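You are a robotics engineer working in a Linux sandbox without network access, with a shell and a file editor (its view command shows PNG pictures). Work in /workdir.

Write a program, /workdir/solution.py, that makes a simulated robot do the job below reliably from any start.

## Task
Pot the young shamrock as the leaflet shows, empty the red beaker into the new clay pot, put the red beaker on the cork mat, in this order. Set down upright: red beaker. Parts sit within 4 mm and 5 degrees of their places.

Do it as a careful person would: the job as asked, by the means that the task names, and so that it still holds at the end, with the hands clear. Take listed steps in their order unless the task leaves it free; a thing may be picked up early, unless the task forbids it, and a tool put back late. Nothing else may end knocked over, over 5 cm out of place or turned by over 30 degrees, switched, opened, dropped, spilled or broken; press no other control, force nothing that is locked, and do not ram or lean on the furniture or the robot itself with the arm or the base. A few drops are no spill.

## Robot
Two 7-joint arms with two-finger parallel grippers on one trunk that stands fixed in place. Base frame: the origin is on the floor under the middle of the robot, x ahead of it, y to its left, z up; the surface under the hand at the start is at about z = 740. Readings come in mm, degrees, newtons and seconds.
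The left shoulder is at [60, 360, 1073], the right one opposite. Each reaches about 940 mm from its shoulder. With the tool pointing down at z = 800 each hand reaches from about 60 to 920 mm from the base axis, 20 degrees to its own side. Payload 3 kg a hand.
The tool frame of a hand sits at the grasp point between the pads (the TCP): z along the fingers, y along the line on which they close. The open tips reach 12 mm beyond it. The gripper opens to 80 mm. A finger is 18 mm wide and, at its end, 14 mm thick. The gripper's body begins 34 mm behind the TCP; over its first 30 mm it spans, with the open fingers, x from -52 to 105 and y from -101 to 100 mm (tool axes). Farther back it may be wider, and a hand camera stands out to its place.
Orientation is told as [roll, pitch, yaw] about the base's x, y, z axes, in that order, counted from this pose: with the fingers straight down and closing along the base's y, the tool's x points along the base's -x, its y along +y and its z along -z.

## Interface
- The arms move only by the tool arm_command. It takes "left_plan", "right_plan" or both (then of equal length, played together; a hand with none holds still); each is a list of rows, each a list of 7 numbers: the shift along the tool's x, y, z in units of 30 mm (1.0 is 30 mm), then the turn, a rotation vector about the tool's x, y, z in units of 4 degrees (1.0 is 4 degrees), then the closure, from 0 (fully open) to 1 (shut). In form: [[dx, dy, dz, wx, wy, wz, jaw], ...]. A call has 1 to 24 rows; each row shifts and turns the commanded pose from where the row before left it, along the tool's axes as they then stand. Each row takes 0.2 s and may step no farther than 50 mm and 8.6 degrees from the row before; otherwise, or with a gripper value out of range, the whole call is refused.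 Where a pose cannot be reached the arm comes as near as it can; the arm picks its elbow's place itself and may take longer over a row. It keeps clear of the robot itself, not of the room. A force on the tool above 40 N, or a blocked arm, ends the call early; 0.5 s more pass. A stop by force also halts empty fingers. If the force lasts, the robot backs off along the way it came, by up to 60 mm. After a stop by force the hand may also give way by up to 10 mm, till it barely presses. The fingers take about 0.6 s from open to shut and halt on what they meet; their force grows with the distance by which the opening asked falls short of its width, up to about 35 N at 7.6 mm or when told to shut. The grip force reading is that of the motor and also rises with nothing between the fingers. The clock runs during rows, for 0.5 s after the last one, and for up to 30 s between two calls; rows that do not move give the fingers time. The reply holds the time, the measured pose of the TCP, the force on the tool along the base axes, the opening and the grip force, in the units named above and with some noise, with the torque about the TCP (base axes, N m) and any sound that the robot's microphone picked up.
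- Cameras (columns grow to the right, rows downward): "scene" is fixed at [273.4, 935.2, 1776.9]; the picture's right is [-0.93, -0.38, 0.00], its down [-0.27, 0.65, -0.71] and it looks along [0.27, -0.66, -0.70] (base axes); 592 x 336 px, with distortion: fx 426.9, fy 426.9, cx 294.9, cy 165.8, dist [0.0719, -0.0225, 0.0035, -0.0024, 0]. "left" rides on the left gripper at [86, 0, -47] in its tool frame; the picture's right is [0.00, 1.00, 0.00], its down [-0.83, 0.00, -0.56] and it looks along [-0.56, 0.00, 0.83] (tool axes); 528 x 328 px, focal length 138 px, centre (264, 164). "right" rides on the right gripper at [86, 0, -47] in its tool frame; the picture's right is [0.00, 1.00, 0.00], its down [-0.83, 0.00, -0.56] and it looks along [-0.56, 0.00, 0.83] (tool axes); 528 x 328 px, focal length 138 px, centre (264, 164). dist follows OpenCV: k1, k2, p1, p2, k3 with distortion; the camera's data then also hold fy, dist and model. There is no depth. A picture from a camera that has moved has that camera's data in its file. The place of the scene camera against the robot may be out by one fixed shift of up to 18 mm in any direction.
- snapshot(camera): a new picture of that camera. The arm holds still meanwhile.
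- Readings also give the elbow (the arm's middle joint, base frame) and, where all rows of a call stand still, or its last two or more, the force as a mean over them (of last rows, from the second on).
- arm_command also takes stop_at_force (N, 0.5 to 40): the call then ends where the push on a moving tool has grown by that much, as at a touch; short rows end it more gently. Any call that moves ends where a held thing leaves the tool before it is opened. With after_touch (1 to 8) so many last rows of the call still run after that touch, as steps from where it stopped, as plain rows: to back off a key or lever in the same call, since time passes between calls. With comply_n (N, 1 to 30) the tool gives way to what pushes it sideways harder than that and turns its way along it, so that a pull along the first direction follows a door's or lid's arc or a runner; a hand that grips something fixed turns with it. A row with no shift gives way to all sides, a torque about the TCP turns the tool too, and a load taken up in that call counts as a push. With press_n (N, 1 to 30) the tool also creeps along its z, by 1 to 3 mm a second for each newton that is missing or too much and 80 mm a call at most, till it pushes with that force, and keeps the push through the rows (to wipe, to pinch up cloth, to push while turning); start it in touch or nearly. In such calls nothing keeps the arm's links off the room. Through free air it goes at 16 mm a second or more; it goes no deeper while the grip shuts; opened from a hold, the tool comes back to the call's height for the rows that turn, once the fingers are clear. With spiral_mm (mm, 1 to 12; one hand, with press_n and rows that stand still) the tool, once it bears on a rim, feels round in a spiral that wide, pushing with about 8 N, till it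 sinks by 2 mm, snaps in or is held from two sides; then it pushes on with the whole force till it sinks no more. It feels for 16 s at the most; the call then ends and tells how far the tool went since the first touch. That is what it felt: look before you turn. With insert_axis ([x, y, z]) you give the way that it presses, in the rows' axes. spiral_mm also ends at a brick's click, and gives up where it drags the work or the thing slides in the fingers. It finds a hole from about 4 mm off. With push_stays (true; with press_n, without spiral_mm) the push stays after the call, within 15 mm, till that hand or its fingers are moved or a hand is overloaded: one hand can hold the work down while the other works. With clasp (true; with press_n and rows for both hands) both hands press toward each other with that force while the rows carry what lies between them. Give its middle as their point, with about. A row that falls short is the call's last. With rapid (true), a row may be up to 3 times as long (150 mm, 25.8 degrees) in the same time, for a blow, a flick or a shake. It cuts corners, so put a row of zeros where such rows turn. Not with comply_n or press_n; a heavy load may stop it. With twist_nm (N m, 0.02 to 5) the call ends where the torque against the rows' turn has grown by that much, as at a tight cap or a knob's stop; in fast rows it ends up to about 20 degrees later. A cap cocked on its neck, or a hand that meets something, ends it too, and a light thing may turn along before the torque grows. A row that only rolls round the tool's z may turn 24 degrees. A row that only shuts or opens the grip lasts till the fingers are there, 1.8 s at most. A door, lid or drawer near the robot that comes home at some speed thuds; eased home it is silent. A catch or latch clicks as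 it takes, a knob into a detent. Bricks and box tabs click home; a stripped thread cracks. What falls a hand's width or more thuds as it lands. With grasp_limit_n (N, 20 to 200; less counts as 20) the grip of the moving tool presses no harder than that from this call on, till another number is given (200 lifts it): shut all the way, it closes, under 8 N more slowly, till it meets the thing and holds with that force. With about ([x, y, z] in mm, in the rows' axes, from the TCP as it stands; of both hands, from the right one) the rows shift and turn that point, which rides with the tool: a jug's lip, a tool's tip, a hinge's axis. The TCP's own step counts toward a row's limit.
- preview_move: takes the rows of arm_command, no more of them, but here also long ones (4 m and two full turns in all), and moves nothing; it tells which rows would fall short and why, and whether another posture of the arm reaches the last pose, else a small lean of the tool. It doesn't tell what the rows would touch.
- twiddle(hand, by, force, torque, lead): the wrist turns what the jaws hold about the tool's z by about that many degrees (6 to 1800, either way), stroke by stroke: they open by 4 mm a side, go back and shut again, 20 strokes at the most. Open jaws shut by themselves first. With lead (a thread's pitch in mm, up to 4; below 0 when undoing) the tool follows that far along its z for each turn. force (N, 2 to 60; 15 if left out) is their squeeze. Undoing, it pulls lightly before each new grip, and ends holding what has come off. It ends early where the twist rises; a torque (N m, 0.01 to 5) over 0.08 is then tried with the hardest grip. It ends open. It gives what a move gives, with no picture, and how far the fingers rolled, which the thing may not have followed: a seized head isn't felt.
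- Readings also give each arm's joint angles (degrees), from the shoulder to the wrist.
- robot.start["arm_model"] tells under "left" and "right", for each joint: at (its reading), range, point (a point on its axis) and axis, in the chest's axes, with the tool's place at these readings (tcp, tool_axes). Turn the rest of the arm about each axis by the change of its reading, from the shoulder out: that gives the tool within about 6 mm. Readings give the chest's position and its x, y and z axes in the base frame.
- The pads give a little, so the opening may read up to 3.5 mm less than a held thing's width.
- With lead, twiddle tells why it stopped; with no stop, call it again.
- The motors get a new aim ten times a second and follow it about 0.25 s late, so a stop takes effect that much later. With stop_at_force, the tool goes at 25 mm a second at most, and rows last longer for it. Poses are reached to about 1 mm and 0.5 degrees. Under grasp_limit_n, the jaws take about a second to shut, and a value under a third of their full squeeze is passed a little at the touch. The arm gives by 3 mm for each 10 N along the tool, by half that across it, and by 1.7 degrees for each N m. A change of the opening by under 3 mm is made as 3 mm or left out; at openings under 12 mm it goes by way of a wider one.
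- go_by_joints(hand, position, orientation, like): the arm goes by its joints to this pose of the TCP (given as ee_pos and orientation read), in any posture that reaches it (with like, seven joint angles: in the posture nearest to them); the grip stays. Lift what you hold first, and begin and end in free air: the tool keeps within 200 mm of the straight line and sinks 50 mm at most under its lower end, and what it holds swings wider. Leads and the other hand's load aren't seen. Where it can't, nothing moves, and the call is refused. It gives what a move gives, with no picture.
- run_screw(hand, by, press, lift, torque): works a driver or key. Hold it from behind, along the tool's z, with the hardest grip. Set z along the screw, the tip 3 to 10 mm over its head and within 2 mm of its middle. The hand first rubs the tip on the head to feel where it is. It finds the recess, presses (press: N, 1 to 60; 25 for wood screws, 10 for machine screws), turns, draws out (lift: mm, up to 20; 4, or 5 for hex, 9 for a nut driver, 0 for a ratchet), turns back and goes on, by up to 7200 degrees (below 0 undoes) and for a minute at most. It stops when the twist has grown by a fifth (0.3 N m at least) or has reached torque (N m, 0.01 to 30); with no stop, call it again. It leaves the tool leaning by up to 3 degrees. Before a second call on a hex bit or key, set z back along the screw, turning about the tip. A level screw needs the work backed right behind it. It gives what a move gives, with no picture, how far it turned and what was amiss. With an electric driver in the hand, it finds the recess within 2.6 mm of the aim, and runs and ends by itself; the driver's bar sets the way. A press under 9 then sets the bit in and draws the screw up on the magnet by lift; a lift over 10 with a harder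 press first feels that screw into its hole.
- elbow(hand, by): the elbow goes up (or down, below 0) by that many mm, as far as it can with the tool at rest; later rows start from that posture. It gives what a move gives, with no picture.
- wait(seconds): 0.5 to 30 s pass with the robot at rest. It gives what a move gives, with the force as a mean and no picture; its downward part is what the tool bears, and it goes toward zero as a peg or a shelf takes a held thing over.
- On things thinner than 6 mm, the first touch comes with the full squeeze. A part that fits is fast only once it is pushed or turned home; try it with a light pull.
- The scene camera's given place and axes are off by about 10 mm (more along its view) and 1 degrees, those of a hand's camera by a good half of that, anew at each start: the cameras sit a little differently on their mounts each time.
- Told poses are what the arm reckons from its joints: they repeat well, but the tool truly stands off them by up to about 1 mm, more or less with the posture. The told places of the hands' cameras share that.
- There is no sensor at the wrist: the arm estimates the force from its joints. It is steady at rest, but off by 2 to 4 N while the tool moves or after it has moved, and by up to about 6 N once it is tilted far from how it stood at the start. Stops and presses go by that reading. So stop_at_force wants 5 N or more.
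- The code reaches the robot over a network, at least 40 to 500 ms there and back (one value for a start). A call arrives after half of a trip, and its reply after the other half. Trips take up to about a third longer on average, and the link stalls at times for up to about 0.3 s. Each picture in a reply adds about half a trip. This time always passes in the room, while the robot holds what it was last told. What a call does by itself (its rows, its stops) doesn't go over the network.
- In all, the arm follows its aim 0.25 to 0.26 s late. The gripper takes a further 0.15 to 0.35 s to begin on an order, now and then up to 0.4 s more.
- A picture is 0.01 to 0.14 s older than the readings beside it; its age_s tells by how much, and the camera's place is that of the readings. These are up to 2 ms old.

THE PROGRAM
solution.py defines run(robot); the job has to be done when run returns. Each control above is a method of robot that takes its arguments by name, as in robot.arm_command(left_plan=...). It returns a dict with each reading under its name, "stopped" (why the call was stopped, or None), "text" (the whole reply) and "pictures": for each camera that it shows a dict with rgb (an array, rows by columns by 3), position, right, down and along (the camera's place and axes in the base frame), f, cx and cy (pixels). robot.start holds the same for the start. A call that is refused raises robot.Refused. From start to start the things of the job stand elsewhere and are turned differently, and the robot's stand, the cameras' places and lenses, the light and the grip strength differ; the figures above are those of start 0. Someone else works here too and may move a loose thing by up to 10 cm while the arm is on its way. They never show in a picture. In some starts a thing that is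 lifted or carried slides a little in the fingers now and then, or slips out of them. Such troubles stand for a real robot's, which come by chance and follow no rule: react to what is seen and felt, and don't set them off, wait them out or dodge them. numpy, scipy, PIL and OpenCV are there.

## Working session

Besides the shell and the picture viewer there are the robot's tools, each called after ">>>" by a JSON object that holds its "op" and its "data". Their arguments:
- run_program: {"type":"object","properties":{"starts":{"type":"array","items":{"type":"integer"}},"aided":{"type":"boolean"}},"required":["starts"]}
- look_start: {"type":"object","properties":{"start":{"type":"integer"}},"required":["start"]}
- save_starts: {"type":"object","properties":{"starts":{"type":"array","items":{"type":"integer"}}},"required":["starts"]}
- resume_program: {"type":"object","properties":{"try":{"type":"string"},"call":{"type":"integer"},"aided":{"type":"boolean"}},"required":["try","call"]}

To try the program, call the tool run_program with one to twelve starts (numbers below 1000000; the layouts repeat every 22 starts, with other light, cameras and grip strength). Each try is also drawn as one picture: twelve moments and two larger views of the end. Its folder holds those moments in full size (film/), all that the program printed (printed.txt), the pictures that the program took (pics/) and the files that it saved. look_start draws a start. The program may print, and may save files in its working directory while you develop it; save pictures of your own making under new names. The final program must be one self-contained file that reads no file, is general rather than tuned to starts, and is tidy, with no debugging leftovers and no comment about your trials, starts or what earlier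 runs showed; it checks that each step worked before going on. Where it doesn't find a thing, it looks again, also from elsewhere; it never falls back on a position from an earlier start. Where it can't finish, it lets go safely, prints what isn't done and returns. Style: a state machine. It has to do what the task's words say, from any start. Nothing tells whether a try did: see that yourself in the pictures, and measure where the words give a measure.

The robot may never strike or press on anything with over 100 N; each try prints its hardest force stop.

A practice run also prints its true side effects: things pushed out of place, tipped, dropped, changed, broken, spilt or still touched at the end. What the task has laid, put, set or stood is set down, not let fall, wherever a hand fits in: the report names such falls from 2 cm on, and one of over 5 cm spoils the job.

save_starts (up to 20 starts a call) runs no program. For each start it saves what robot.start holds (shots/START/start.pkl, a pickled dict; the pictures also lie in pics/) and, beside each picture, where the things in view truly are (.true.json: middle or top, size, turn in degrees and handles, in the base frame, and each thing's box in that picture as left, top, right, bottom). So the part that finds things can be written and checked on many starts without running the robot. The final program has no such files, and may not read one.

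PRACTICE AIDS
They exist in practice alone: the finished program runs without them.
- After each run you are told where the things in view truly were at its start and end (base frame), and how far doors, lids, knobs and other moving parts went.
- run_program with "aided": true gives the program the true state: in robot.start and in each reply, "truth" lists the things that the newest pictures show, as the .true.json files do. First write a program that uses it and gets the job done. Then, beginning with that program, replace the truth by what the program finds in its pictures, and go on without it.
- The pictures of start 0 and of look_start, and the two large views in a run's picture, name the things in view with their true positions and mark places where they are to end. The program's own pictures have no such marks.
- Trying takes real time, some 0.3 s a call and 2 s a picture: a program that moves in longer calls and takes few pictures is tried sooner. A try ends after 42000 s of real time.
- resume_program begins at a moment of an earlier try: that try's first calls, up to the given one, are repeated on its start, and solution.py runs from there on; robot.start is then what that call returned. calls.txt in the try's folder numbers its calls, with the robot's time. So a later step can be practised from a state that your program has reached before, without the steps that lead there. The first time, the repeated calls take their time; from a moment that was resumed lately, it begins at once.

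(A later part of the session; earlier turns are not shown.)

```bash
cd /workdir; cat src/00_head.py src/10_shapes.py
```

```text
"""Pot the young shamrock as the leaflet shows, pour the soil in, and put the beaker on the cork mat.

The job is a state machine (class Job). It rests on a model of the things on the table (World), on the hand
cameras that keep this model up to date (Eyes), on a planner that picks grips and paths in it (Planner), and on
the two arms (Arm). Lengths are in mm and angles in degrees, joint angles in radians. A pose is a 4 x 4 matrix in
the base frame; the pose of a thing is that of the middle of its foot.
"""
from collections import Counter, namedtuple
from itertools import product

import cv2
import numpy as np
from scipy.ndimage import map_coordinates, maximum_filter1d
from scipy.spatial.transform import Rotation

# ---------------------------------------------------------------------------------------------------- geometry

TABLE = 740.0
UP = np.array([0.0, 0.0, 1.0])
POINTING_DOWN = np.diag([-1.0, 1.0, -1.0])


def heading(azimuth):
    """The level unit vector at this azimuth."""
    return np.array([np.cos(np.radians(azimuth)), np.sin(np.radians(azimuth)), 0.0])


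def bearing(vector):
    """The azimuth of a vector."""
    return np.degrees(np.arctan2(vector[1], vector[0]))


def wrapped(angle):
    return (angle + 180.0) % 360.0 - 180.0


def frame(position=(0.0, 0.0, 0.0), axes=np.eye(3)):
    pose = np.eye(4)
    pose[:3, :3], pose[:3, 3] = axes, position
    return pose


def turning(vector):
    """The rotation matrix of a rotation vector."""
    return Rotation.from_rotvec(np.radians(vector)).as_matrix()


def upright(x=0.0, y=0.0, z=0.0, yaw=0.0):
    return frame((x, y, z), turning(UP * yaw))


def shifted(pose, offset):
    return frame(offset) @ pose


def backed(pose, distance):
    """A tool pose, drawn back along the fingers."""
    return pose @ frame((0.0, 0.0, -distance))


def inverse(pose):
    return np.linalg.inv(pose)


def place_of(pose):
    return pose[..., :3, 3]


def yaw_of(pose):
    return bearing(pose[:3, 0])


def tilt_of(pose):
    return np.degrees(np.arccos(np.clip(pose[2, 2], -1.0, 1.0)))


def apply(pose, points):
    """Points given in a frame, or in each of a stack of frames, as seen from outside."""
    return points @ np.swapaxes(pose[..., :3, :3], -1, -2) + pose[..., None, :3, 3]


def turn_between(first, second):
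    """The rotation vector that leads from one pose to another, in the axes of the first."""
    return np.degrees(Rotation.from_matrix(first[:3, :3].T @ second[:3, :3]).as_rotvec())


def apart(first, second):
    """The distance and the angle between two poses."""
    return np.linalg.norm(place_of(first) - place_of(second)), np.linalg.norm(turn_between(first, second))


def blend(first, second, share):
    return frame(place_of(first) + share * (place_of(second) - place_of(first)),
                 first[:3, :3] @ turning(share * turn_between(first, second)))


def leaning(azimuth, lean, camera_up=False):
    """Tool axes with the fingers leaning from straight down toward an azimuth; the jaws close level."""
    ahead, angle = heading(azimuth), np.radians(lean)
    along = np.sin(angle) * ahead - np.cos(angle) * UP
    camera = (np.cos(angle) * ahead + np.sin(angle) * UP) * (1 if camera_up else -1)
    return np.column_stack([camera, np.cross(along, camera), along])


def unit(vectors):
    return vectors / np.maximum(np.linalg.norm(vectors, axis=-1, keepdims=True), 1e-9)


# ------------------------------------------------------------------------------------------------------ things

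def ring(radius, z, count=64):
    angles = np.linspace(0, 2 * np.pi, count, endpoint=False)
    return np.column_stack([radius * np.cos(angles), radius * np.sin(angles), np.full(count, float(z))])


def corners(box):
    """The corners of a box that is given by its spans along x, y and z."""
    return np.array(list(product(*box)), float)


def lattice(box, spacing):
    """Points all over the faces of a box."""
    points = np.array(list(product(*(np.linspace(a, b, int(np.ceil(abs(b - a) / spacing)) + 1) for a, b in box))))
    return points[np.isclose(points[:, :, None], np.array(box)).any(axis=(1, 2))]


class Turned:
    """A round solid, given by its half section (radius, z); each hull lists the circles of a convex part of it."""
    SCALE, SIZE, FLOOR = 2, 400, 200

    def __init__(self, section, *hulls):
        section = np.array(section, float)
        solid = np.zeros((self.SIZE * self.SCALE,) * 2, np.uint8)
        cv2.fillPoly(solid, [np.rint((section + (0, self.FLOOR)) * self.SCALE).astype(np.int32)], 1)
        outside, inside = (cv2.distanceTransform(m, cv2.DIST_L2, cv2.DIST_MASK_PRECISE) for m in (1 - solid, solid))
        self.field = (outside - inside) / self.SCALE
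        self.hulls = [np.vstack([ring(*circle) for circle in hull]) for hull in hulls or [section]]
        self.skin = np.vstack([ring(r, z, int(r / 2) + 1) for r, z in section])
        self.radius, self.height = section.max(axis=0)

    def distance(self, points):
        cells = np.stack([points[..., 2] + self.FLOOR, np.hypot(points[..., 0], points[..., 1])]) * self.SCALE
        rows, columns = np.clip(np.rint(cells).astype(int), 0, len(self.field) - 1)
        return self.field[rows, columns]


class Boxes:
    """A solid made of boxes, which may all lean by one angle about x."""

    def __init__(self, *boxes, lean=0.0):
        self.boxes, self.axes = np.array(boxes, float), turning((lean, 0.0, 0.0))
        self.hulls = [lattice(box, 14) @ self.axes.T for box in boxes]
        self.skin = np.vstack(self.hulls)
        self.radius, self.height = np.hypot(*self.skin.T[:2]).max(), self.skin[:, 2].max()

    def distance(self, points):
        beyond = np.abs((points @ self.axes)[..., None, :] - self.boxes.mean(axis=2)) - np.ptp(self.boxes, axis=2) / 2
        return (np.linalg.norm(np.maximum(beyond, 0), axis=-1) + np.minimum(beyond.max(axis=-1), 0)).min(axis=-1)


class Stand(Boxes):
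    """A box with a round recess."""

    def distance(self, points):
        recess = np.maximum(np.linalg.norm((points - RECESS)[..., :2], axis=-1) - 67.5, 6 - points[..., 2])
        return np.maximum(super().distance(points), -recess)


SHAPES = {
    "stand": Stand(((-87.7, 87.7), (-103.7, 103.7), (0, 20.2))),
    "saucer": Turned([(0, 0), (64.2, 0), (71.55, 26.2), (65.8, 26.2), (54.7, 4.5), (0, 4.5)]),
    "pot": Turned([(0, 0), (47, 0), (56, 34), (66, 68.6), (69, 68.6), (70.7, 85.4), (64.5, 85.4), (42.2, 7), (0, 7)],
                  [(47, 0), (66, 68.6)], [(69, 68.6), (70.7, 85.4)]),
    "drainage disc": Turned([(0, 0), (27.7, 0), (27.7, 11), (0, 11)]),
    "coir disc": Turned([(0, 0), (27.7, 0), (27.7, 12), (0, 12)]),
    "shamrock": Turned([(0, 0), (22, 0), (27.5, 46), (48, 62), (48, 80), (42, 90), (29, 110), (16, 121), (0, 128)],
                       [(22.4, 0), (24.1, 5), (26.3, 18), (27.2, 32), (27.2, 40), (24.7, 46)]),
    "label": Boxes(((-27.7, 27.7), (-2, 2), (14, 43.4)), ((-7, 7), (-2, 2), (0, 14))),
    "block": Boxes(((-34, 34), (-25, 25), (0, 21))),
    "beaker": Turned([(0, 0), (25.8, 0), (26.7, 35), (27.6, 70), (28.5, 105), (29.4, 139.7), (27, 139.7), (23, 4), (0, 4)]),
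    "mat": Boxes(((-54.8, 54.8), (-54.8, 54.8), (0, 5))),
    "leaflet": Boxes(((-210, 210), (0, 4), (0, 297)), lean=-27.0),
}

SLOT = np.array([0.0, -87.5, 21.0])
RECESS = np.array([0.0, 16.0, 0.0])
SEATS = {name: frame(RECESS + UP * height) for name, height in
         {"saucer": 6.0, "pot": 11.5, "drainage disc": 19.0, "coir disc": 31.0, "shamrock": 44.0}.items()}
SEATS["label"] = frame(SLOT - UP * 14)

# The gripper in its tool frame: housing, connector, camera and the camera's stalk.
PALM = [((-20, 20), (-100, 100), (-60, -34)), ((-28, 28), (-102, 102), (-155, -60)),
        ((-52, -28), (-16, 16), (-80, -44)), ((72, 114), (-16, 16), (-82, -50)), ((28, 72), (-5, 5), (-98, -72))]
PALM_POINTS = np.vstack([lattice(box, 11 if box[2][1] > -55 else 22) for box in PALM])
LENS, GAZE = np.array([86.0, 0.0, -47.0]), np.array([-0.5633, 0.0, 0.8262])


def fingers(opening):
    """The boxes of both fingers in the tool frame."""
    sections = ((9, 14, (0, 12)), (10, 17, (-8, 0)), (10.5, 22, (-17, -8)), (10.5, 25, (-34, -17)))
    return [((-width, width), sorted((side * opening / 2, side * (opening / 2 + thickness))), span)
            for side in (1, -1) for width, thickness, span in sections]


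def gripper_points(opening):
    return np.vstack([PALM_POINTS] + [lattice(box, 9) for box in fingers(opening)])


class World(dict):
    """The poses of the things, by name."""

    def without(self, *names):
        return World({name: pose for name, pose in self.items() if name not in names})

    def moved(self, name, pose):
        return World({**self, name: pose})

    def distance(self, points, limit=60.0, table=True):
        """How far the points are from the nearest thing or the table, up to a limit."""
        flat = points.reshape(-1, 3)
        nearest = np.minimum(flat[:, 2] - TABLE, limit) if table else np.full(len(flat), limit)
        for name, pose in self.items():
            shape = SHAPES[name]
            offset, span = flat - place_of(pose), shape.radius + limit + shape.height * np.hypot(*pose[:2, 2])
            near = (offset[:, 0] ** 2 + offset[:, 1] ** 2 < span ** 2) & (offset[:, 2] < shape.height + span)
            nearest[near] = np.minimum(nearest[near], shape.distance(offset[near] @ pose[:3, :3]))
        return nearest.reshape(points.shape[:-1])

    def clearance(self, poses, points, limit=25.0, table=True):
        """For each pose, the gap that is left round the points that ride with it."""
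        return np.concatenate([self.distance(apply(poses[k:k + 200], points), limit, table).min(axis=1)
                               for k in range(0, len(poses), 200)])

    def settled(self, name, pose):
        """Where a thing comes to stand if it sinks straight down from a pose."""
        heights = np.append(np.arange(pose[2, 3] + 3, TABLE, -0.5), TABLE)
        sunk = np.array([upright(*place_of(pose)[:2], z, yaw_of(pose)) for z in heights])
        foot = SHAPES[name].skin[SHAPES[name].skin[:, 2] < 1] / 2
        blocked = self.without(name).clearance(sunk, foot, table=False) < 0
        return sunk[np.append(blocked[1:], True).argmax()]
```

```bash
cd /workdir; cat src/50_job.py
```

```text
# --------------------------------------------------------------------------------------------------------- job

STEPS = ("saucer", "pot", "drainage disc", "coir disc", "shamrock", "label", "soil", "beaker")

# What each part is aimed at while it is carried. The beaker hides its goals, so it goes by the last look at them.
BEARERS = {"saucer": "stand", "pot": "saucer", "drainage disc": "pot", "coir disc": "pot", "shamrock": "pot",
           "label": "stand"}

# Where the left camera surveys the table from, with the hand's azimuth and lean; the right one mirrors it.
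SURVEY = (((570, 330, 1080), 0, -8), ((700, 400, 1050), -80, -15), ((600, 60, 1080), -15, -15),
          ((720, -10, 1040), 75, -10), ((550, 200, 1010), -25, 12))
PARKED = (430.0, 480.0, 1120.0)
LANDMARKS = ("saucer", "pot", "beaker", "stand", "mat")
TALL = ("saucer", "pot", "shamrock", "label", "beaker")

# The force that counts as a touch, and the darkness of soil.
TOUCH, SOIL = 7.0, 0.967


class Stuck(Exception):
    """The job cannot go on."""


class Job:
    """The state machine. Each state is a method that returns the next state."""

    def __init__(self, robot):
        self.robot, self.readings = robot, dict(robot.start)
        self.arms = [Arm(robot, side, self.readings) for side in ("left", "right")]
        self.cameras = {arm: Camera() for arm in self.arms}
        self.world, self.ground, self.doubted = World(), None, set()
        self.todo, self.flaws = list(STEPS), []
        self.tries, self.alarms, self.stumbles, self.pours = Counter(), Counter(), 0, 0
        self.arm = self.name = self.transfer = self.asides = self.held = self.delivery = None

    def run(self):
        state = self.survey
        try:
            while state:
                state = state()
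        except (Stuck, self.robot.Refused) as reason:
            print("Stopped:", reason)
            self.give_up()
        for arm in self.arms:
            self.park(arm)
        for line in self.flaws + [step + ": not done" for step in self.todo]:
            print(line)

    # States

    def survey(self):
        """Look over the table with both hands, calibrate their cameras and find every thing."""
        views = self.sweep()
        for camera in self.cameras.values():
            camera.white = learn_white([view for view in views if view.camera is camera])
        for name in LANDMARKS:
            self.world[name] = search(name, views, self.world, margin=12)[0]
        fit(views, self.world, dict.fromkeys(LANDMARKS, RESTING), (8, 6, 4, 3, 2, 1.5), tuple(self.cameras.values()))
        missing = [name for name in [*SEARCHES, "drainage disc"] if not self.find(name, views)]
        for name in missing:
            self.world.pop(name, None)
        for name in missing:
            if name != "leaflet" and not self.seek(name):
                raise Stuck("cannot find the " + name)
        turns = [self.world["stand"] @ upright(yaw=yaw) for yaw in (0, 180)]
        self.world["stand"] = max(turns, key=lambda pose: darkness(views, self.world, apply(pose, SLOT[None])))
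        self.ground = cv2.convexHull(np.vstack([apply(pose, SHAPES[name].skin)[:, :2]
                                                for name, pose in self.world.items()]).astype(np.float32))
        if not self.examine("shamrock"):
            self.doubted.add("shamrock")
        return self.locate

    def locate(self):
        """Find again whatever is not where it was thought to be; what bears other things comes first."""
        for name in sorted(self.doubted, key=list(SHAPES).index):
            if not self.seek(name):
                raise Stuck("cannot find the " + name)
        self.doubted.clear()
        return self.judge

    def judge(self):
        """A step is done when its thing has been seen in its place; one that is nearly there is tried again."""
        step = self.todo[0]
        if step != "soil":
            miss = np.linalg.norm(place_of(self.world[step] - self.seat()))
            final = miss < 20 and (step in DISCS or self.tries[step] > 5)
            if miss < (15 if step == "beaker" else 4 if final or step == "saucer" else 2.5):
                self.todo.pop(0)
            elif final:
                self.flaws.append("%s: %.0f mm off its place" % (self.todo.pop(0), miss))
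        return self.choose if self.todo else None

    def choose(self):
        """Plan the next transfer: the next step itself, or one that makes room for it."""
        step = self.todo[0]
        self.tries[step] += 1
        if self.tries[step] > 10:
            raise Stuck("too many tries at the " + step)
        goals = self.goals()
        if step == "saucer" and not workable(self.arms, self.world, self.world["stand"]):
            self.transfer = plan_stand(self.arms, self.world, self.ground)
        else:
            loose = [name for name in reversed(self.todo) if name not in ("soil", "label")]
            self.transfer = plan_step(self.arms, step.replace("soil", "beaker"), goals, self.world, self.ground, loose)
        if not self.transfer:
            raise Stuck("no way to handle the " + step)
        self.arm, self.name = self.transfer.arm, self.transfer.name
        self.asides = None if self.transfer.goals is goals else self.transfer.goals
        self.world[self.name] = self.transfer.start
        return self.approach

    def approach(self):
        """Bring the open jaws round the thing by stages, looking at each whether it is still there."""
        arm, name, grip = self.arm, self.name, self.transfer.grip
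        before, opening = backed(grip, STANDOFF), HANDLING[name].gap
        rise = max(0.0, SHAPES[name].height + 12 - apply(before, gripper_points(opening))[:, 2].min())
        stages = densified([shifted(before, UP * rise), before, grip][int(rise < 5):], step=30)
        if not self.travel(arm, self.world[name] @ stages[0], self.transfer.joints, opening):
            return self.recover
        for stage in [*stages[1:], grip]:
            view = self.look(arm)
            self.watch(view)
            if (self.doubted or not self.confirm(name, view, faint=stage is grip)
                    or not arm.follow([self.world[name] @ stage], step=10, stop_at_force=TOUCH)):
                return self.recover
        return self.grasp

    def grasp(self):
        """Close the jaws and lift; their opening and the camera tell whether the thing is held."""
        arm, handling = self.arm, HANDLING[self.name]
        arm.set_jaws(0, grasp_limit_n=handling.squeeze)
        if not handling.widths[0] < arm.opening < handling.widths[1]:
            return self.recover
        self.held, self.stumbles = inverse(arm.pose) @ self.world[self.name], 0
        if arm.follow([shifted(arm.pose, UP * 24)], step=8) and self.weigh_up(self.look(arm)):
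            return self.carry
        return self.recover

    def carry(self):
        """Take the thing to just above its goal, and correct that by sight until both agree."""
        arm, name = self.arm, self.name
        for looks in range(6):
            start = arm.pose @ self.held
            self.delivery = plan_delivery(arm, name, start, self.goals() if self.asides is None else self.asides,
                                          self.world)
            if not self.delivery:
                return self.divert
            if not arm.follow(self.delivery.path @ inverse(self.held), step=25, turn=5):
                return self.recover
            distance, angle = apart(start, shifted(self.delivery.path[-1], UP * (start - self.delivery.path[-1])[2, 3]))
            if looks == 5 or looks and distance < 2.5 and angle < 2:
                return self.pour if len(self.delivery.goal) > 1 else self.set_down
            view = self.look(arm)
            if not self.weigh_up(view):
                return self.recover
            if self.asides is None and name in BEARERS and not self.confirm(BEARERS[name], view):
                if not self.seek("stand"):
                    self.doubted.add("stand")
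                    return self.divert
                if name == "saucer" and not workable(self.arms, self.world, self.world["stand"]):
                    return self.divert

    def divert(self):
        """The goal cannot be reached with this grip: head for a free spot."""
        if self.asides is not None and len(self.asides) > 24:
            raise Stuck("nowhere to put the " + self.name)
        self.asides = self.free_places()
        return self.carry

    def pour(self):
        """Tip the beaker slowly, shaking it, with its lip between the leaves and the rim, and right it higher up."""
        arm, tools = self.arm, self.delivery.goal @ inverse(self.held)
        if (arm.follow(tools[:LEAD_IN], step=15, turn=4) and arm.follow([tools[LEAD_IN]], step=5, turn=1.5)
                and arm.follow(tools[LEAD_IN + 1:], linger=5, shake=4.5)):
            self.robot.wait(seconds=1.0)
            self.todo.pop(0)
            self.pours += 1
        reached = np.argmin([apart(arm.pose, tool)[1] for tool in tools])
        back = shifted(tools[reached::-1], UP * 40)
        if arm.follow(back, step=15, turn=5) and self.weigh_up(self.look(arm)):
            return self.carry
        return self.recover

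    def set_down(self):
        """Lower the thing until it rests, let go and draw back."""
        arm, name, handling = self.arm, self.name, HANDLING[self.name]
        goal = self.delivery.goal[0]
        tool = goal @ inverse(self.held)
        overshoot = 0.0 if handling.drop and self.asides is None or name == "shamrock" else 1.5
        arm.follow([shifted(tool, UP * -overshoot)], step=5, stop_at_force=TOUCH)
        if name == "label" and (arm.pose - tool)[2, 3] > 3:
            arm.command([[0.0] * 6 + [arm.closure]], press_n=8, spiral_mm=4,
                        insert_axis=(-arm.pose[2, :3]).tolist())
        if not self.holding():
            return self.recover
        if (arm.pose - tool)[2, 3] > 4 and self.tries[self.todo[0]] < 8:
            self.tries[self.todo[0]] += 1
            arm.follow([shifted(arm.pose, UP * 20)], step=10)
            return self.carry
        level = self.seat()[2, 3] if self.asides is None else TABLE
        self.world[name] = upright(*place_of(goal)[:2], level, yaw_of(goal))
        self.release()
        return self.check

    def check(self):
        """Measure where the thing has come to rest. The floor of the beaker shows red if the soil is out."""
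        bearers = [] if self.asides is not None else ["mat" if self.name == "beaker" else "stand"]
        views = self.examine(self.name, *bearers)
        if not views:
            self.doubted.add(self.name)
        elif self.todo == ["beaker"] and darkness(views, self.world, apply(self.world["beaker"], ring(12, 6))) > SOIL:
            if self.pours < 2:
                self.todo.insert(0, "soil")
            else:
                self.flaws.append("soil: some seems to be left in the beaker")
        return self.locate

    def recover(self):
        """A move was cut short. With the thing still in hand, find another way; else draw back and look again."""
        if self.holding():
            self.stumbles += 1
            if self.stumbles < 5:
                return self.carry if self.stumbles < 3 else self.divert
        self.let_go()
        self.doubted.add(self.name)
        return self.locate

    # What the states share: goals

    def seat(self):
        """The place of the thing of the present step; the stack is kept to the middle of what bears it."""
        step = self.todo[0]
        if step not in SEATS:
            return shifted(self.world["mat"], UP * SHAPES["mat"].height)
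        seat = self.world["stand"] @ SEATS[step]
        below = [] if step == "label" else self.placed()[step != "pot":]
        centres = [place_of(seat)] + [place_of(self.world[part]) for part in below]
        return shifted(seat, ((np.min(centres, axis=0) + np.max(centres, axis=0)) / 2 - place_of(seat)) * (1, 1, 0))

    def placed(self):
        return [part for part in SEATS if part not in self.todo]

    def goals(self):
        return pourings(self.world) if self.todo[0] == "soil" else seatings(self.todo[0], self.seat())

    def free_places(self):
        """The goals of putting the held thing aside."""
        world = self.world.moved(self.name, self.arm.pose @ self.held)
        return np.concatenate([spins(frame(spot))[:, None]
                               for spot in spread_spots([self.arm], self.name, world, self.ground, False)])

    # Looking

    def look(self, arm):
        picture = self.robot.snapshot(camera=arm.side)["pictures"][arm.side]
        load = World({self.name: arm.pose @ self.held} if self.held is not None and arm is self.arm else {})
        return View(picture, self.cameras[arm], arm.pose, arm.opening, load)

    def sweep(self):
        """Pictures of the whole table."""
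        views = []
        for arm in self.arms:
            for eye, azimuth, lean in SURVEY:
                axes = leaning(azimuth * arm.outward, lean)
                tool = frame(np.multiply(eye, (1, arm.outward, 1)) - axes @ LENS, axes)
                self.travel(arm, tool, arm.chain.solve(tool[None])[0][0])
                views.append(self.look(arm))
        return views

    def look_from(self, eye, target):
        """A picture from a given place, as a list that is empty if no hand gets there."""
        for arm in sorted(self.arms, key=lambda arm: (arm is not self.arm, -arm.outward * target[1])):
            choice = plan_view(arm, eye, target, self.world)
            if choice and self.travel(arm, *choice):
                return [self.look(arm)]
        return []

    def find(self, name, views, region=TABLE_REGION, base=TABLE):
        """Search the views for a thing that stands at some height. True if it is found."""
        if name == "drainage disc":
            result = fit_holes(views, region, base)
            found = result.support > 0.65
        else:
            pose, score = search(name, views, self.world, LEAFLET_REGION if name == "leaflet" else region, base)
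            pose = shifted(pose, UP * 7 * (name == "label" and base == TABLE))
            result = fit(views, self.world.moved(name, pose), {name: RESTING})[name]
            found = score > 0.3 and (result.support > SURE or name in ("shamrock", "leaflet"))
        if found:
            self.note(name, result.pose)
        return found

    def note(self, name, pose):
        """Enter a thing's new pose, and take along what belongs to it."""
        if name == "stand" and name in self.world:
            pose = pose @ upright(yaw=180 * (abs(wrapped(yaw_of(pose) - yaw_of(self.world[name]))) > 90))
        if name in ROUND and name in self.world:
            pose = upright(*place_of(pose), yaw_of(self.world[name]))
        stack = ["stand"] + self.placed()
        if name in stack and name in self.world:
            change = pose @ inverse(self.world[name])
            self.world.update({part: change @ self.world[part] for part in stack})
        if name == "label" and (name not in self.world or apart(self.world[name], self.world["block"])[0] < 10):
            self.world["block"] = shifted(pose, UP * -7)
        self.world[name] = pose

    def confirm(self, name, view, faint=False):
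        """False if a view shows that a thing is not where it is thought to be; else its pose is refined."""
        result = measure(name, view, self.world.without(*view.load))
        if result.count < FEW or name == "shamrock" and result.pose[2, 3] > TABLE + 20:
            return True
        near = np.linalg.norm(place_of(result.pose - self.world[name])) < 7
        if near and result.support > (0.7 if name == "stand" else SURE):
            # Seen at a slant, holes tell too little of their distance to go by.
            self.note(name, self.world[name] if name == "drainage disc" else result.pose)
            return True
        return near and faint and result.support > GONE or not self.alarm(name)

    def alarm(self, name):
        """Whether to heed a view that misses a thing: one found again and again in one step is just hard to see."""
        self.alarms[self.todo[0], name] += 1
        return self.alarms[self.todo[0], name] <= 2

    def watch(self, view):
        """Doubt the tall things on the table that a view shows to be gone."""
        for name in set(TALL) - set(self.placed()) - {self.name}:
            if np.linalg.norm(place_of(self.world[name]) - view.eye) < 400:
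                result = fit_leaves(view, self.world) if name == "shamrock" else measure(name, view, self.world)
                if result.count >= FEW and result.support < GONE and self.alarm(name):
                    self.doubted.add(name)

    def examine(self, name, *bearers):
        """Measure a thing, and those that bear it, from close above; the list of views is empty if it is not there."""
        foot = place_of(self.world[name])
        eye = foot + UP * (FOLIAGE_EYE if name == "shamrock" else SHAPES[name].height + 190)
        for view in self.look_from(eye - 130 * self.world[name][:3, 1] * (name == "label"), foot):
            self.watch(view)
            self.doubted.update(bearer for bearer in bearers if not self.confirm(bearer, view))
            result = (fit_foliage(view, self.world[name]) if name == "shamrock"
                      else measure(name, view, self.world, RESTING))
            if result.support > SURE:
                self.note(name, result.pose)
                return [view]
        return []

    def seek(self, name):
        """Look for a thing round its last place, then all over the table. True if it is found."""
        def found(views, region, base=TABLE):
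            return views and self.find(name, views, region, base) and (name != "shamrock" or self.examine(name))

        if name in self.world:
            views = []
            for side in (1, -1):
                views += self.look_round(place_of(self.world[name]), side)
                result = measure(name, views[-1], self.world) if views and name != "shamrock" else None
                if result and result.count >= FEW and result.support > 0.75:
                    # A glance past a load is too coarse for small corrections.
                    if self.held is None or np.linalg.norm(place_of(result.pose - self.world[name])) > 5:
                        self.note(name, result.pose)
                    return True
            last = self.world[name]
            if (last[2, 3] > TABLE + 3 and found(views, surroundings(last, 140), last[2, 3])
                    or found(views, surroundings(last, 240))):
                return True
        return self.held is None and found(self.sweep(), TABLE_REGION)

    def look_round(self, target, side):
        """A picture of a place from one side, as a list that is empty if no hand gets there."""
        if self.held is None:
            return self.look_from(target + (-130, 70 * side, 320), target)
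        arm = self.arm
        delivery = plan_peek(arm, self.name, arm.pose @ self.held, target, side, self.world)
        return [self.look(arm)] if delivery and arm.follow(delivery.path @ inverse(self.held)) else []

    def weigh_up(self, view):
        """Measure how the thing sits in the hand. False if it is not there."""
        name, handling = self.name, HANDLING[self.name]
        if not self.holding():
            return False
        # The shamrock hangs loosely, and stands up on its foot again when it is let go.
        pivot = view.load[name] if name == "shamrock" else view.tool
        result = measure(name, view, view.load, handling.play, pivot)
        if result.support > SURE:
            standing = upright(*place_of(result.pose), yaw_of(view.load[name]))
            self.held = inverse(view.tool) @ (standing if name == "shamrock" else result.pose)
        return True

    # Moving

    def travel(self, arm, tool, joints, opening=80):
        """Take an empty hand to a pose, straight if that is free and else from above. True if it got there."""
        for other in self.arms:
            if other is not arm:
                self.park(other)
        self.arm, arm.closure = arm, 1 - opening / 80
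        way = densified([arm.pose, tool])
        posture = passable(arm, arm.joints, way, self.world)
        if (posture is None or posture_change(posture, joints) > 0.8
                or self.world.clearance(way, gripper_points(80), 40.0).min() < 25):
            high = aloft(tool)
            arm.follow([aloft(arm.pose)])
            posture = passable(arm, joints, [tool, high], World())
            if posture is None or not arm.swing(high, posture):
                return False
            return arm.follow([shifted(tool, UP * min(90, (high - tool)[2, 3]))]) and arm.follow(
                [tool], step=8, stop_at_force=TOUCH)
        return arm.follow([tool], step=45, turn=8)

    def park(self, arm):
        tool = frame(np.multiply(PARKED, (1, arm.outward, 1)), POINTING_DOWN)
        if apart(arm.pose, tool)[0] > 20:
            arm.follow([aloft(arm.pose)])
            arm.swing(tool, arm.chain.solve(tool[None])[0][0])

    def release(self):
        """Open the jaws and draw back."""
        for opening in HANDLING[self.name].release if self.arm.closure == 1 else ():
            self.arm.set_jaws(opening)
        self.held = None
        self.arm.follow([backed(self.arm.pose, STANDOFF)], step=10)

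    def let_go(self):
        """Lower whatever is still held until it rests, open the jaws and draw back."""
        if self.held is not None:
            load = self.arm.pose @ self.held
            self.world[self.name] = self.world.settled(self.name, load)
            if self.holding():
                self.arm.follow([shifted(self.arm.pose, UP * (self.world[self.name] - load)[2, 3])], step=5,
                                stop_at_force=TOUCH)
        self.release()

    def holding(self):
        return (self.held is not None and not self.arm.slipped
                and self.arm.opening > HANDLING[self.name].widths[0] - 2)

    def give_up(self):
        """Put whatever is still held down on a free spot."""
        if self.holding():
            load = self.arm.pose @ self.held
            delivery = plan_delivery(self.arm, self.name, load, self.free_places(), self.world)
            if delivery:
                self.arm.follow(delivery.path @ inverse(self.held))
            self.let_go()


def run(robot):
    Job(robot).run()
```

```bash
cd /workdir; cat src/40_planner.py; cat /tmp/x_q.py; cat /tmp/xq.sh; cat /tmp/heap.py
```

```text
# ------------------------------------------------------------------------------------------------------- grips

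# A way to take a thing: the tool's pose in the thing's frame, and how much it is disliked.
Grip = namedtuple("Grip", "tool cost")

# How a thing is handled: its grips, the jaws' opening before the grip, on the thing and by stages after it, the
# squeeze, how far above its seat it may be let go where the hand fits no deeper, and its play in the tool's axes.
Handling = namedtuple("Handling", "grips gap widths release squeeze drop play")

# The hand does not reach the pot's floor. A disc that falls flat may skid far aside, so it is let go tipped.
TIPPED = 9.0


def wall_grips(point, azimuth, lean, depth, sways=(0,)):
    """One finger on each side of a wall that faces an azimuth; the fingers lean inward and may sway along it."""
    return [Grip(backed(frame(point, leaning(azimuth + 180, lean) @ turning(UP * side) @ turning((0, sway, 0))),
                        abs(sway) / 7 - depth), abs(sway) / 20) for side in (90, -90) for sway in sways]


def disc_grips(height):
    """The more the hand leans in the pot, the farther the disc has to fall; the last leans only serve to fetch it."""
    return [Grip(backed(frame(UP * (height - 4 + max(0, lean - 12) / 7), leaning(0, TIPPED + lean, camera_up)), 10),
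                 abs(lean) / 5) for lean in (0, 7, -7, 14, -14, 19, 25, 31) for camera_up in (False, True)]


def tuft_grip(azimuth, radius, aside, height, skew, lean, cost):
    """A pinch on one tuft of leaves: the root ball is too soft to be gripped."""
    place = radius * heading(azimuth) + aside * heading(azimuth + 90) + UP * height
    return Grip(frame(place, leaning(azimuth + 180 + skew, lean)), cost)


HANDLING = {
    "stand": Handling([grip for azimuth in (0, 90, 180)
                       for grip in wall_grips(RECESS + 77.7 * heading(azimuth) + UP * 21, azimuth, 0, 0, (0, 20, -20))],
                      50, (17, 24), (44,), 200, 0, (6, 1, 4, 3, 6, 2)),
    "saucer": Handling(wall_grips((68.7, 0, 26.4), 0, 27, 2), 22, (2.5, 9), (18,), 200, 20, (6, 0.7, 4, 5, 8, 2)),
    "pot": Handling(wall_grips((67.5, 0, 86), 0, 7, 5), 34, (4.5, 12), (24,), 200, 0, (6, 1, 4, 8, 8, 2)),
    "drainage disc": Handling(disc_grips(12), 78, (51, 58), (57, 62), 20, 36, (3, 1, 3, 0, 0, 0)),
    "coir disc": Handling(disc_grips(13), 78, (51, 58), (57, 62), 20, 24, (3, 1, 3, 0, 0, 0)),
    "shamrock": Handling([tuft_grip(17, 13, -1.5, 104, -11, 22, 0), tuft_grip(17, 13, -1.5, 104, -11, 29, 0.3),
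                          tuft_grip(165, 12, 2, 110, -4, 23, 2), tuft_grip(165, 12, 2, 110, -4, 29, 2.3),
                          tuft_grip(235, 13.5, 0, 105, -13, 13, 6), tuft_grip(306, 14, -6, 107, -13, 15, 10),
                          tuft_grip(306, 14, -6, 107, -13, 24, 12), tuft_grip(91, 8, 0, 109, -18, 15, 16)],
                         80, (28, 41), (44, 80), 20, 0, (4, 4, 1, 3, 3, 0)),
    "label": Handling([Grip(frame(UP * height, leaning(90, lean)), cost)
                       for lean, height, cost in ((20, 38, 0), (28, 38, 1), (35, 38, 2), (13, 42, 1.5), (7, 47, 3))],
                      72, (52, 58), (68,), 200, 0, (3, 0.5, 3, 0.5, 6, 1)),
    "beaker": Handling([Grip(backed(frame(UP * 58, leaning(0, 86, True)), 2), 0)],
                       80, (49, 58), (80, 62, 80), 200, 0, (6, 0.5, 2, 1, 8, 1)),
}
DISCS = ("drainage disc", "coir disc")
ROUND = ("saucer", "pot", *DISCS, "beaker")

# The pour: at each tilt of the beaker, how far its lip is from the pot's axis and above the pot's foot, and what
# share of its sweep along the rim is still to come. The first tilts lead in, and the soil flows at the others.
POUR = np.array([(0, 104, 250, 1), (30, 94, 226, 1), (60, 76, 168, 1), (80, 64, 122, 1), (100, 62, 93, 1),
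                 (111, 62, 95, 1), (118, 62, 98, 0.46), (124, 62, 103, 0), (130, 62, 111, 0), (143, 62, 125, 0)])
TILTS, LEAD_IN = (0, 30, 60, 80, *np.arange(100, 143, 2.5)), 4
LIP = np.array([29.0, 0.0, 140.0])

# The ways to pour: where the lip ends, seen from the shamrock, on which side the hand is, and how wide the sweep is.
# Under a narrow sweep the soil heaps up to the rim, and the last crumbs glance off leaves that reach far out.
POURS = list(product(range(0, 360, 15), (90, -90, 60, -60), (60, 40, 15)))
POUR_COSTS = np.array([(np.interp(end, range(0, 360, 10), FOLIAGE) - min(FOLIAGE)) / 3 + (60 - sweep) / 4
                       for end, _, sweep in POURS])


def spins(pose, step=15):
    return np.array([pose @ upright(yaw=yaw) for yaw in range(0, 360, step)])


def aspects(name, pose):
    """The poses that a thing may be said to have: a round one has many."""
    return spins(pose, 6 if name in DISCS else 15) if name in ROUND else pose[None]


def placings(name, pose):
    """The goals of setting a thing down. A goal is a sequence of the thing's poses."""
    return (spins(pose) if name in ROUND + ("shamrock",) else pose[None])[:, None]


def seatings(name, pose):
    """The goals of bringing a thing to its seat. The coir disc lands a little toward its low edge."""
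    tip = frame((-1.0 * (name == "coir disc"), 0, 0), turning((0, TIPPED * (name in DISCS), 0)))
    return placings(name, pose) @ tip


def pourings(world):
    """The goals of pouring. The beaker is skewed so that the hand stays off the leaves."""
    stages = np.column_stack([np.interp(TILTS, POUR[:, 0], column) for column in POUR.T])
    swings = {(side, sweep): np.array([
        upright(yaw=np.sign(side) * sweep * share) @ upright(-radius, 0, height, -13 * np.sign(side))
        @ frame(axes=turning((0, tilt, 0))) @ upright(*-LIP, side) for tilt, radius, height, share in stages])
        for side, sweep in {pour[1:] for pour in POURS}}
    return np.array([upright(*place_of(world["pot"]), yaw_of(world["shamrock"]) + end + 180) @ swings[side, sweep]
                     for end, side, sweep in POURS])


# ---------------------------------------------------------------------------------------------------- planning

STANDOFF = 45.0

Transfer = namedtuple("Transfer", "cost arm name start grip joints goals")
Delivery = namedtuple("Delivery", "path goal")


def densified(poses, step=25.0, turn=10.0):
    dense = [poses[0]]
    for first, second in zip(poses, poses[1:]):
        count = int(max(np.divide(apart(first, second), (step, turn)))) + 1
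        dense += [blend(first, second, share / count) for share in range(1, count + 1)]
    return np.array(dense)


def aloft(tool):
    """A tool pose, raised until the hand passes over everything on the table."""
    return shifted(tool, UP * max(0.0, TABLE + 350 - 100 * tool[2, 2] ** 2 - tool[2, 3]))


def assess(arm, tools, riders, world, margin):
    """The cost of each sequence of tool poses, infinite if it is out of reach or too tight, and its first posture."""
    count, length = tools.shape[:2]
    gaps = world.clearance(tools.reshape(-1, 4, 4), riders).reshape(count, length).min(axis=1)
    costs, joints = np.full(count, np.inf), np.zeros((count, 7))
    free = (gaps >= margin * arm.caution) & (np.linalg.norm(place_of(tools) - arm.chain.shoulder, axis=-1).max(axis=1) < 1000)
    if free.any():
        postures, strain = arm.chain.solve(tools[free].reshape(-1, 4, 4), arm.caution)
        strain[arm.chain.clearance(postures, world) < 6 * arm.caution] = np.inf
        costs[free] = strain.reshape(-1, length).max(axis=1) + 20 / (gaps[free] + 5)
        joints[free] = postures[::length]
    return costs, joints


def passable(arm, joints, tools, world):
    """The last posture on a way through tool poses; None if the arm cannot follow it or would touch something."""
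    postures, strain = arm.chain.trace(joints, densified(tools), arm.caution)
    free = np.isfinite(strain) and arm.chain.clearance(postures, world).min() > 5 * arm.caution - 1
    return postures[-1] if free else None


def assess_picks(arm, name, starts, grip, world):
    tools = starts @ grip
    before = backed(tools, STANDOFF)
    keys = np.stack([tools, before, shifted(before, UP * 60), np.array([aloft(tool) for tool in before])], axis=1)
    return assess(arm, keys, gripper_points(HANDLING[name].gap), world.without(name), 2.0)


def assess_goals(arm, name, goals, grip, world):
    """The cost and first posture of each goal, and the goals raised to where the hand fits."""
    handling, world = HANDLING[name], world.without(name)
    riders = gripper_points(handling.release[-1])
    if goals.shape[1] > 1:
        riders = np.vstack([gripper_points(handling.widths[1]), apply(inverse(grip), SHAPES[name].skin)])
        costs, joints = assess(arm, goals[:, ::3] @ grip, riders, world, 2.0)
        return costs + POUR_COSTS, joints, goals
    goals, tight = goals.copy(), np.ones(len(goals), bool)
    for _ in range(handling.drop // 2):
        tight[tight] = world.clearance(goals[tight, 0] @ grip, riders, 3.0) < 1.5
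        if not tight.any():
            break
        goals[tight, 0, 2, 3] += 2
    tools = goals[:, 0] @ grip
    return (*assess(arm, np.stack([tools, backed(tools, STANDOFF)], axis=1), riders, world, 1.5), goals)


def carry_path(name, start, end, turn, grip, world):
    """Poses of a thing from start to end, turning it about the vertical and passing low over what is in the way."""
    count = int(max(np.linalg.norm(place_of(end - start)[:2]) / 25, abs(turn) / 10)) + 2
    track = np.array([frame(place_of(start) + share * place_of(end - start) * (1, 1, 0),
                            turning(UP * turn * (share - 1)) @ end[:3, :3]) for share in np.linspace(0, 1, count)])
    riders = np.vstack([SHAPES[name].skin, apply(grip, gripper_points(HANDLING[name].widths[1]))])
    track[:, 2, 3] = min(start[2, 3], end[2, 3])
    track[[0, -1], 2, 3] = start[2, 3], end[2, 3]
    tight = np.ones(count, bool)
    while tight.any():
        tight[tight] = world.clearance(track[tight], riders) < 22
        track[tight, 2, 3] += 8
    heights = maximum_filter1d(track[:, 2, 3], 5)
    track[:, 2, 3] = np.minimum(np.maximum.accumulate(heights), np.maximum.accumulate(heights[::-1])[::-1])
    return track


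def deliver(arm, joints, name, start, goal, grip, world):
    """The way on which an arm takes a held thing from its pose to just above a goal; None if there is none."""
    world = world.without(name)
    turn = wrapped(yaw_of(goal[0]) - yaw_of(start))
    for turn in [turn, turn - 360 * np.sign(turn)][:1 + (abs(turn) > 90)]:
        path = carry_path(name, start, goal[0], turn, grip, world)
        if passable(arm, joints, np.concatenate([[start], path, goal]) @ grip, world) is not None:
            return Delivery(path, goal)
    return None


def posture_change(first, second):
    return np.abs(first - second) @ (0.3, 0.3, 1.0, 0.3, 1.5, 0.5, 0.5)


def plan_delivery(arm, name, start, goals, world):
    """The best way to one of the goals for the thing that an arm holds."""
    grip = inverse(start) @ arm.pose
    costs, joints, goals = assess_goals(arm, name, goals, grip, world)
    costs += posture_change(joints, arm.joints) + np.linalg.norm(place_of(goals[:, 0] - start), axis=1) / 100
    ways = (deliver(arm, arm.joints, name, start, goals[k], grip, world)
            for k in np.argsort(costs)[:12] if np.isfinite(costs[k]))
    return next(filter(None, ways), None)


def plan_transfer(arms, name, goals, world):
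    """The best arm and grip to take a thing to one of the goals; None if there is none."""
    starts, options = aspects(name, world[name]), []
    for arm, grip in product(arms, HANDLING[name].grips):
        pick_costs, picks = assess_picks(arm, name, starts, grip.tool, world)
        if np.isfinite(pick_costs).any():
            goal_costs, places, raised_goals = assess_goals(arm, name, goals, grip.tool, world)
            costs = grip.cost + pick_costs[:, None] + goal_costs + posture_change(picks[:, None], places)
            options += [(Transfer(costs[i, j], arm, name, starts[i], grip.tool, picks[i], goals), raised_goals[j])
                        for i, j in zip(*np.nonzero(np.isfinite(costs)))]
    for transfer, goal in sorted(options, key=lambda option: option[0].cost)[:25]:
        arm, tool = transfer.arm, transfer.start @ transfer.grip
        before = backed(tool, STANDOFF)
        if (passable(arm, transfer.joints, [tool, before, aloft(before)], world.without(name)) is not None
                and deliver(arm, transfer.joints, name, transfer.start, goal, transfer.grip, world)):
            return transfer
    return None


def free_spots(name, world, ground):
    """Places on the known ground where a thing can be put aside, and the room round it there."""
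    spots = raised(grid_of(TABLE_REGION, 20.0), TABLE).reshape(-1, 3)
    spots = spots[[cv2.pointPolygonTest(ground, tuple(spot[:2]), True) > 0.7 * SHAPES[name].radius for spot in spots]]
    room = np.min([world.without(name).distance(spots + UP * z, 180.0, table=False) for z in (3, 80)], axis=0)
    room -= SHAPES[name].radius
    return spots[room > 14], room[room > 14]


def spread_spots(arms, name, world, ground, central):
    """A few free spots, well apart: the roomy and near ones first, and if asked those that both arms reach."""
    spots, room = free_spots(name, world, ground)
    reaches = [np.linalg.norm((spots - arm.chain.shoulder)[:, :2], axis=1) for arm in arms]
    reach = np.max(reaches, axis=0) if central else np.min(reaches, axis=0) + 30
    costs = np.maximum(reach, 730) / 30 + 100 / room + np.linalg.norm(spots - place_of(world[name]), axis=1) / 300
    for _ in range(8):
        if np.isfinite(costs).any():
            spot = spots[costs.argmin()]
            costs[np.linalg.norm(spots - spot, axis=1) < 55] = np.inf
            yield spot


def pickable(arms, name, world):
    return any(np.isfinite(assess_picks(arm, name, aspects(name, world[name]), grip.tool, world)[0]).any()
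               for arm, grip in product(arms, HANDLING[name].grips))


def plan_detour(arms, name, goals, world, ground, other, limit):
    """Put the thing itself, or another one that is in its way, aside, so that the transfer costs less than a limit."""
    if not pickable(arms, other, world):
        return None
    for spot in spread_spots(arms, other, world, ground, other == name):
        options = []
        for yaw in range(0, 360, 60) if other == name == "shamrock" else [0]:
            aside = upright(*spot, yaw)
            second = plan_transfer(arms, name, goals, world.moved(other, aside))
            if second and second.cost < limit:
                any_turn = other in ROUND or other != name
                options.append((second.cost, placings(other, aside) if any_turn else aside[None, None]))
        for _, asides in sorted(options, key=lambda option: option[0]):
            first = plan_transfer(arms, other, asides, world)
            if first:
                return first
    return None


def plan_clearing(arms, name, goals, world, ground, loose):
    """Where no single detour helps, put the loose thing that is nearest to the thing or its goal farther away."""
    def nearness(place):
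        return min(np.linalg.norm((place - place_of(pose))[:2]) for pose in (world[name], goals[0, -1]))

    for other in sorted(set(loose) - {name}, key=lambda other: nearness(place_of(world[other]))):
        for spot in spread_spots(arms, other, world, ground, False):
            if nearness(spot) > max(220.0, nearness(place_of(world[other])) + 50):
                transfer = plan_transfer(arms, other, placings(other, frame(spot)), world)
                if transfer:
                    return transfer
    return None


def plan_step(arms, name, goals, world, ground, loose):
    """The next transfer toward taking a thing to a goal; it may put a loose thing, or this one, aside first."""
    direct = plan_transfer(arms, name, goals, world)
    if direct and direct.cost < 15:
        return direct
    limit = direct.cost - 6 if direct else np.inf
    for other in loose:
        freed = other != name and plan_transfer(arms, name, goals, world.without(other))
        detour = freed and freed.cost < limit and plan_detour(arms, name, goals, world, ground, other, limit)
        if detour:
            return detour
    relay = name in loose and plan_detour(arms, name, goals, world, ground, name, limit)
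    return relay or direct or plan_clearing(arms, name, goals, world, ground, loose)


def assembled(world, stand):
    return World({**world, "stand": stand, **{name: stand @ seat for name, seat in SEATS.items()}})


def workable(arms, world, stand):
    """Whether the discs and the label can be put in, and the soil poured, with the stand in this pose."""
    def within_reach(name, goals, world):
        return any(np.isfinite(assess_goals(arm, name, goals, grip.tool, world)[0]).any()
                   for grip, arm in product(HANDLING[name].grips, arms))

    done = assembled(world, stand).without("beaker")
    if not within_reach("coir disc", seatings("coir disc", done["coir disc"]), done.without("shamrock", "label")):
        return False
    label = plan_transfer(arms, "label", done["label"][None, None], done.moved("label", world["label"]))
    return label and label.cost < 15 and within_reach("beaker", pourings(done), done)


def plan_stand(arms, world, ground):
    """The smallest move of the stand that makes it workable; None if there is none."""
    moves = [(distance / 42 + abs(turn) / 26 + 3 * (distance > 42 or abs(turn) > 26), distance * heading(azimuth), turn)
             for distance in (0, 21, 42, 70, 100, 140) for azimuth in range(0, 360 if distance else 1, 30)
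             for turn in (0, 13, -13, 26, -26, 50, -50, 90, -90, 135, -135, 180)]
    skin = SHAPES["stand"].skin
    for _, shift, turn in sorted(moves, key=lambda move: move[0]):
        stand = shifted(world["stand"], shift) @ upright(yaw=turn)
        if (min(cv2.pointPolygonTest(ground, tuple(p[:2]), True) for p in apply(stand, skin[::7])) > -15
                and world.without("stand").clearance(stand[None], skin, table=False)[0] > 10
                and workable(arms, world, stand)):
            transfer = plan_transfer(arms, "stand", stand[None, None], world)
            if transfer:
                return transfer
    return None


def plan_view(arm, eye, target, world):
    """The easiest tool pose that has the camera at the eye with the target well in view, and its posture."""
    axes = [leaning(azimuth, lean) for azimuth in range(0, 360, 20) for lean in (-28, -14, 0, 14)]
    tools = np.array([frame(eye - a @ LENS, a) for a in axes if (a @ GAZE) @ unit(target - eye) > 0.925])
    costs, joints = assess(arm, tools[:, None], gripper_points(80), world, 12.0)
    best = np.argmin(costs + posture_change(joints, arm.joints))
    return (tools[best], joints[best]) if np.isfinite(costs[best]) else None


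def plan_peek(arm, name, start, target, side, world):
    """The way to a pose from which the camera of a loaded hand sees the target past one side of the load."""
    grip = inverse(start) @ arm.pose
    goals = []
    for axes in (spins(start) @ grip)[:, :3, :3]:
        eye = target - 380 * unit(axes @ (GAZE + (0, 0.9 * side, 0)) - 0.3 * UP)
        goals.append([frame(eye - axes @ LENS, axes) @ inverse(grip)])
    return plan_delivery(arm, name, start, np.array(goals), world)



import os as _os
def HOOK(job,S):
    global POUR,POURS,POUR_COSTS,TILTS
    job.name='beaker'; job.held=np.array(HELD); job.arm.closure=1.0; arm=job.arm; job.asides=None
    key=sorted(VARS)[_os.urandom(1)[0]%len(VARS)]; V={**dict(w=(111,124),sweep=60,linger=5,shake=4.5,r=62,dz=0,ends=None,prof=None),**VARS[key]}
    base=POUR.copy(); T=np.array(TILTS,float); POUR=np.column_stack([T]+[np.interp(T,base[:,0],base[:,k]) for k in (1,2)]+[np.interp(T,*(V['prof'] or (V['w'],(1,0))))])
    POUR[3:,1]+=V['r']-62; POUR[3:,2]+=V['dz']
    keep=[k for k,p in enumerate(POURS) if p[2]==60 and (not V['ends'] or p[0] in V['ends'])]; POUR_COSTS=POUR_COSTS[keep]; POURS=[(*POURS[k][:2],V['sweep']) for k in keep]
    def go():
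        S.snapshot(camera='scene'); G=pourings(job.world)
        job.delivery=plan_delivery(arm,'beaker',arm.pose@job.held,G,job.world)
        if not job.delivery: S.log('POURED',key,'NO PLAN'); return
        arm.follow(job.delivery.path@inverse(job.held),step=25,turn=5)
        g=job.delivery.goal; k=np.abs(G-g)[:,:,:2].sum(axis=(1,2,3)).argmin(); tools=g@inverse(job.held); pot=job.world['pot']
        R=apply(g[-1],ring(29,140)); az=bearing(R[R[:,2].argmin()]-place_of(pot)); u=heading(az); cmd=arm.command; tr=[]; p0=np.array(S.T['shamrock']['centre'],float)
        def c2(rows,**kw):
            cmd(rows,**kw); d=S.T['shamrock']['centre']-p0; tr.append('%.0f:%.0f,%.0f'%(tilt_of(arm.pose@job.held),-d@u+0,d@heading(az+90)+0)+''.join('/%s%.0f'%(n,t['now']) for n,t in S.U.items() if abs(t['now'])>1.6))
        arm.command=c2
        ok=arm.follow(tools[:LEAD_IN],step=15,turn=4) and arm.follow([tools[LEAD_IN]],step=5,turn=1.5) and arm.follow(tools[LEAD_IN+1:],linger=V['linger'],shake=V['shake']); S.wait(seconds=1.)
        arm.follow(shifted(tools[::-1],UP*40),step=15,turn=5); arm.command=cmd; d=S.T['shamrock']['centre']-p0
        S.log('POURED',key,ok,POURS[k],'az %.0f'%az,'push %.1f'%np.linalg.norm(d),*tr[1:])
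        arm.follow([shifted(arm.pose,unit((arm.chain.shoulder*(1,1.6,1)-place_of(arm.pose))*(1,1,0))*250+UP*60)])
        job.park=lambda a:0; other=[a for a in job.arms if a is not arm][0]; s=np.sign(POURS[k][1])
        for d in (heading(az)*30+UP*260,heading(az+s*55)*30+UP*260):
            ch=plan_view(other,place_of(pot)+d,place_of(pot),job.world)
            if ch and other.swing(*ch): job.look(other)
        job.todo=[]; globals()['AFTER']=False
    job.survey=go
#!/bin/bash
# xq.sh run view 'VARS=...'
cd /workdir; python3 mkresume.py $1 $2 soil > /tmp/t.py
python3 - >> /tmp/t.py <<F
import pickle,numpy as np
d=pickle.load(open('/workdir/runs/$1/v%03d.pkl'%$2,'rb')); print('HELD=%r'%(np.linalg.inv(d['tool'])@d['load']['beaker']).tolist())
F
cat /tmp/x_q.py >> /tmp/t.py; echo "$3" >> /tmp/t.py; ./build.sh debug /tmp/t.py
# heap.py run... : height of the soil on the pot's wall, by azimuth along the sweep (0 = end, 60 = start)
import re
exec(open('/workdir/show.py').read().split("if __name__")[0])
ims=[]
for d in sum([sorted(glob.glob('/workdir/runs/%s*'%p)) for p in sys.argv[1:]],[]):
    L=open(d+'/log.txt').read(); m=re.search(r'POURED (\S+) (\w+) \((\S+), (\S+), (\S+)\) az (\S+) (push \S+) (.*)',L)
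    if not m: print(d,L[-200:]); continue
    az=float(m[6]); s=np.sign(float(m[4])); A=np.arange(-60,150,2.); Z=np.arange(86,30,-1.); best=np.zeros(len(A)); row=[]
    for f in sorted(glob.glob(d+'/v*.pkl')):
        v=vload(d.split('/')[-1],f[-7:-4]); c=np.array(v.truth['pot']['centre'],float); c[2]=751.5
        r=42.2+(Z-7)*.284-2.5; P=c+np.stack([r[:,None]*np.cos(np.radians(az+s*A)),r[:,None]*np.sin(np.radians(az+s*A)),Z[:,None]+0*A],-1)
        im=cv2.remap(v.rgb,v.project(P).astype(np.float32),None,cv2.INTER_LINEAR); row.append(np.clip((im/255)**.6*255,0,255).astype(np.uint8))
        w=im/v.camera.white; dark=(w[...,0]<.13)&(w[...,0]>.9*w[...,1]); dark=dark&np.roll(dark,-1,0)&np.roll(dark,-2,0)
        best=np.maximum(best,np.where(dark.any(0),Z[dark.argmax(0)],0))
    print(d[14:],m[1],m[2][0],m[3],m[4],m[5],m[7],'top %d |'%best.max(),*['%2d'%best[k:k+8].max() for k in range(6,102,8)],'|',re.sub(r'\d+:0,0 ?','',m[8].replace('-0','0')))
    if row: ims.append(cv2.resize(np.hstack((row*2)[:2]),None,fx=2,fy=1.6))
if ims: save('/workdir/tmp/a.png',sheet(ims,3))
```

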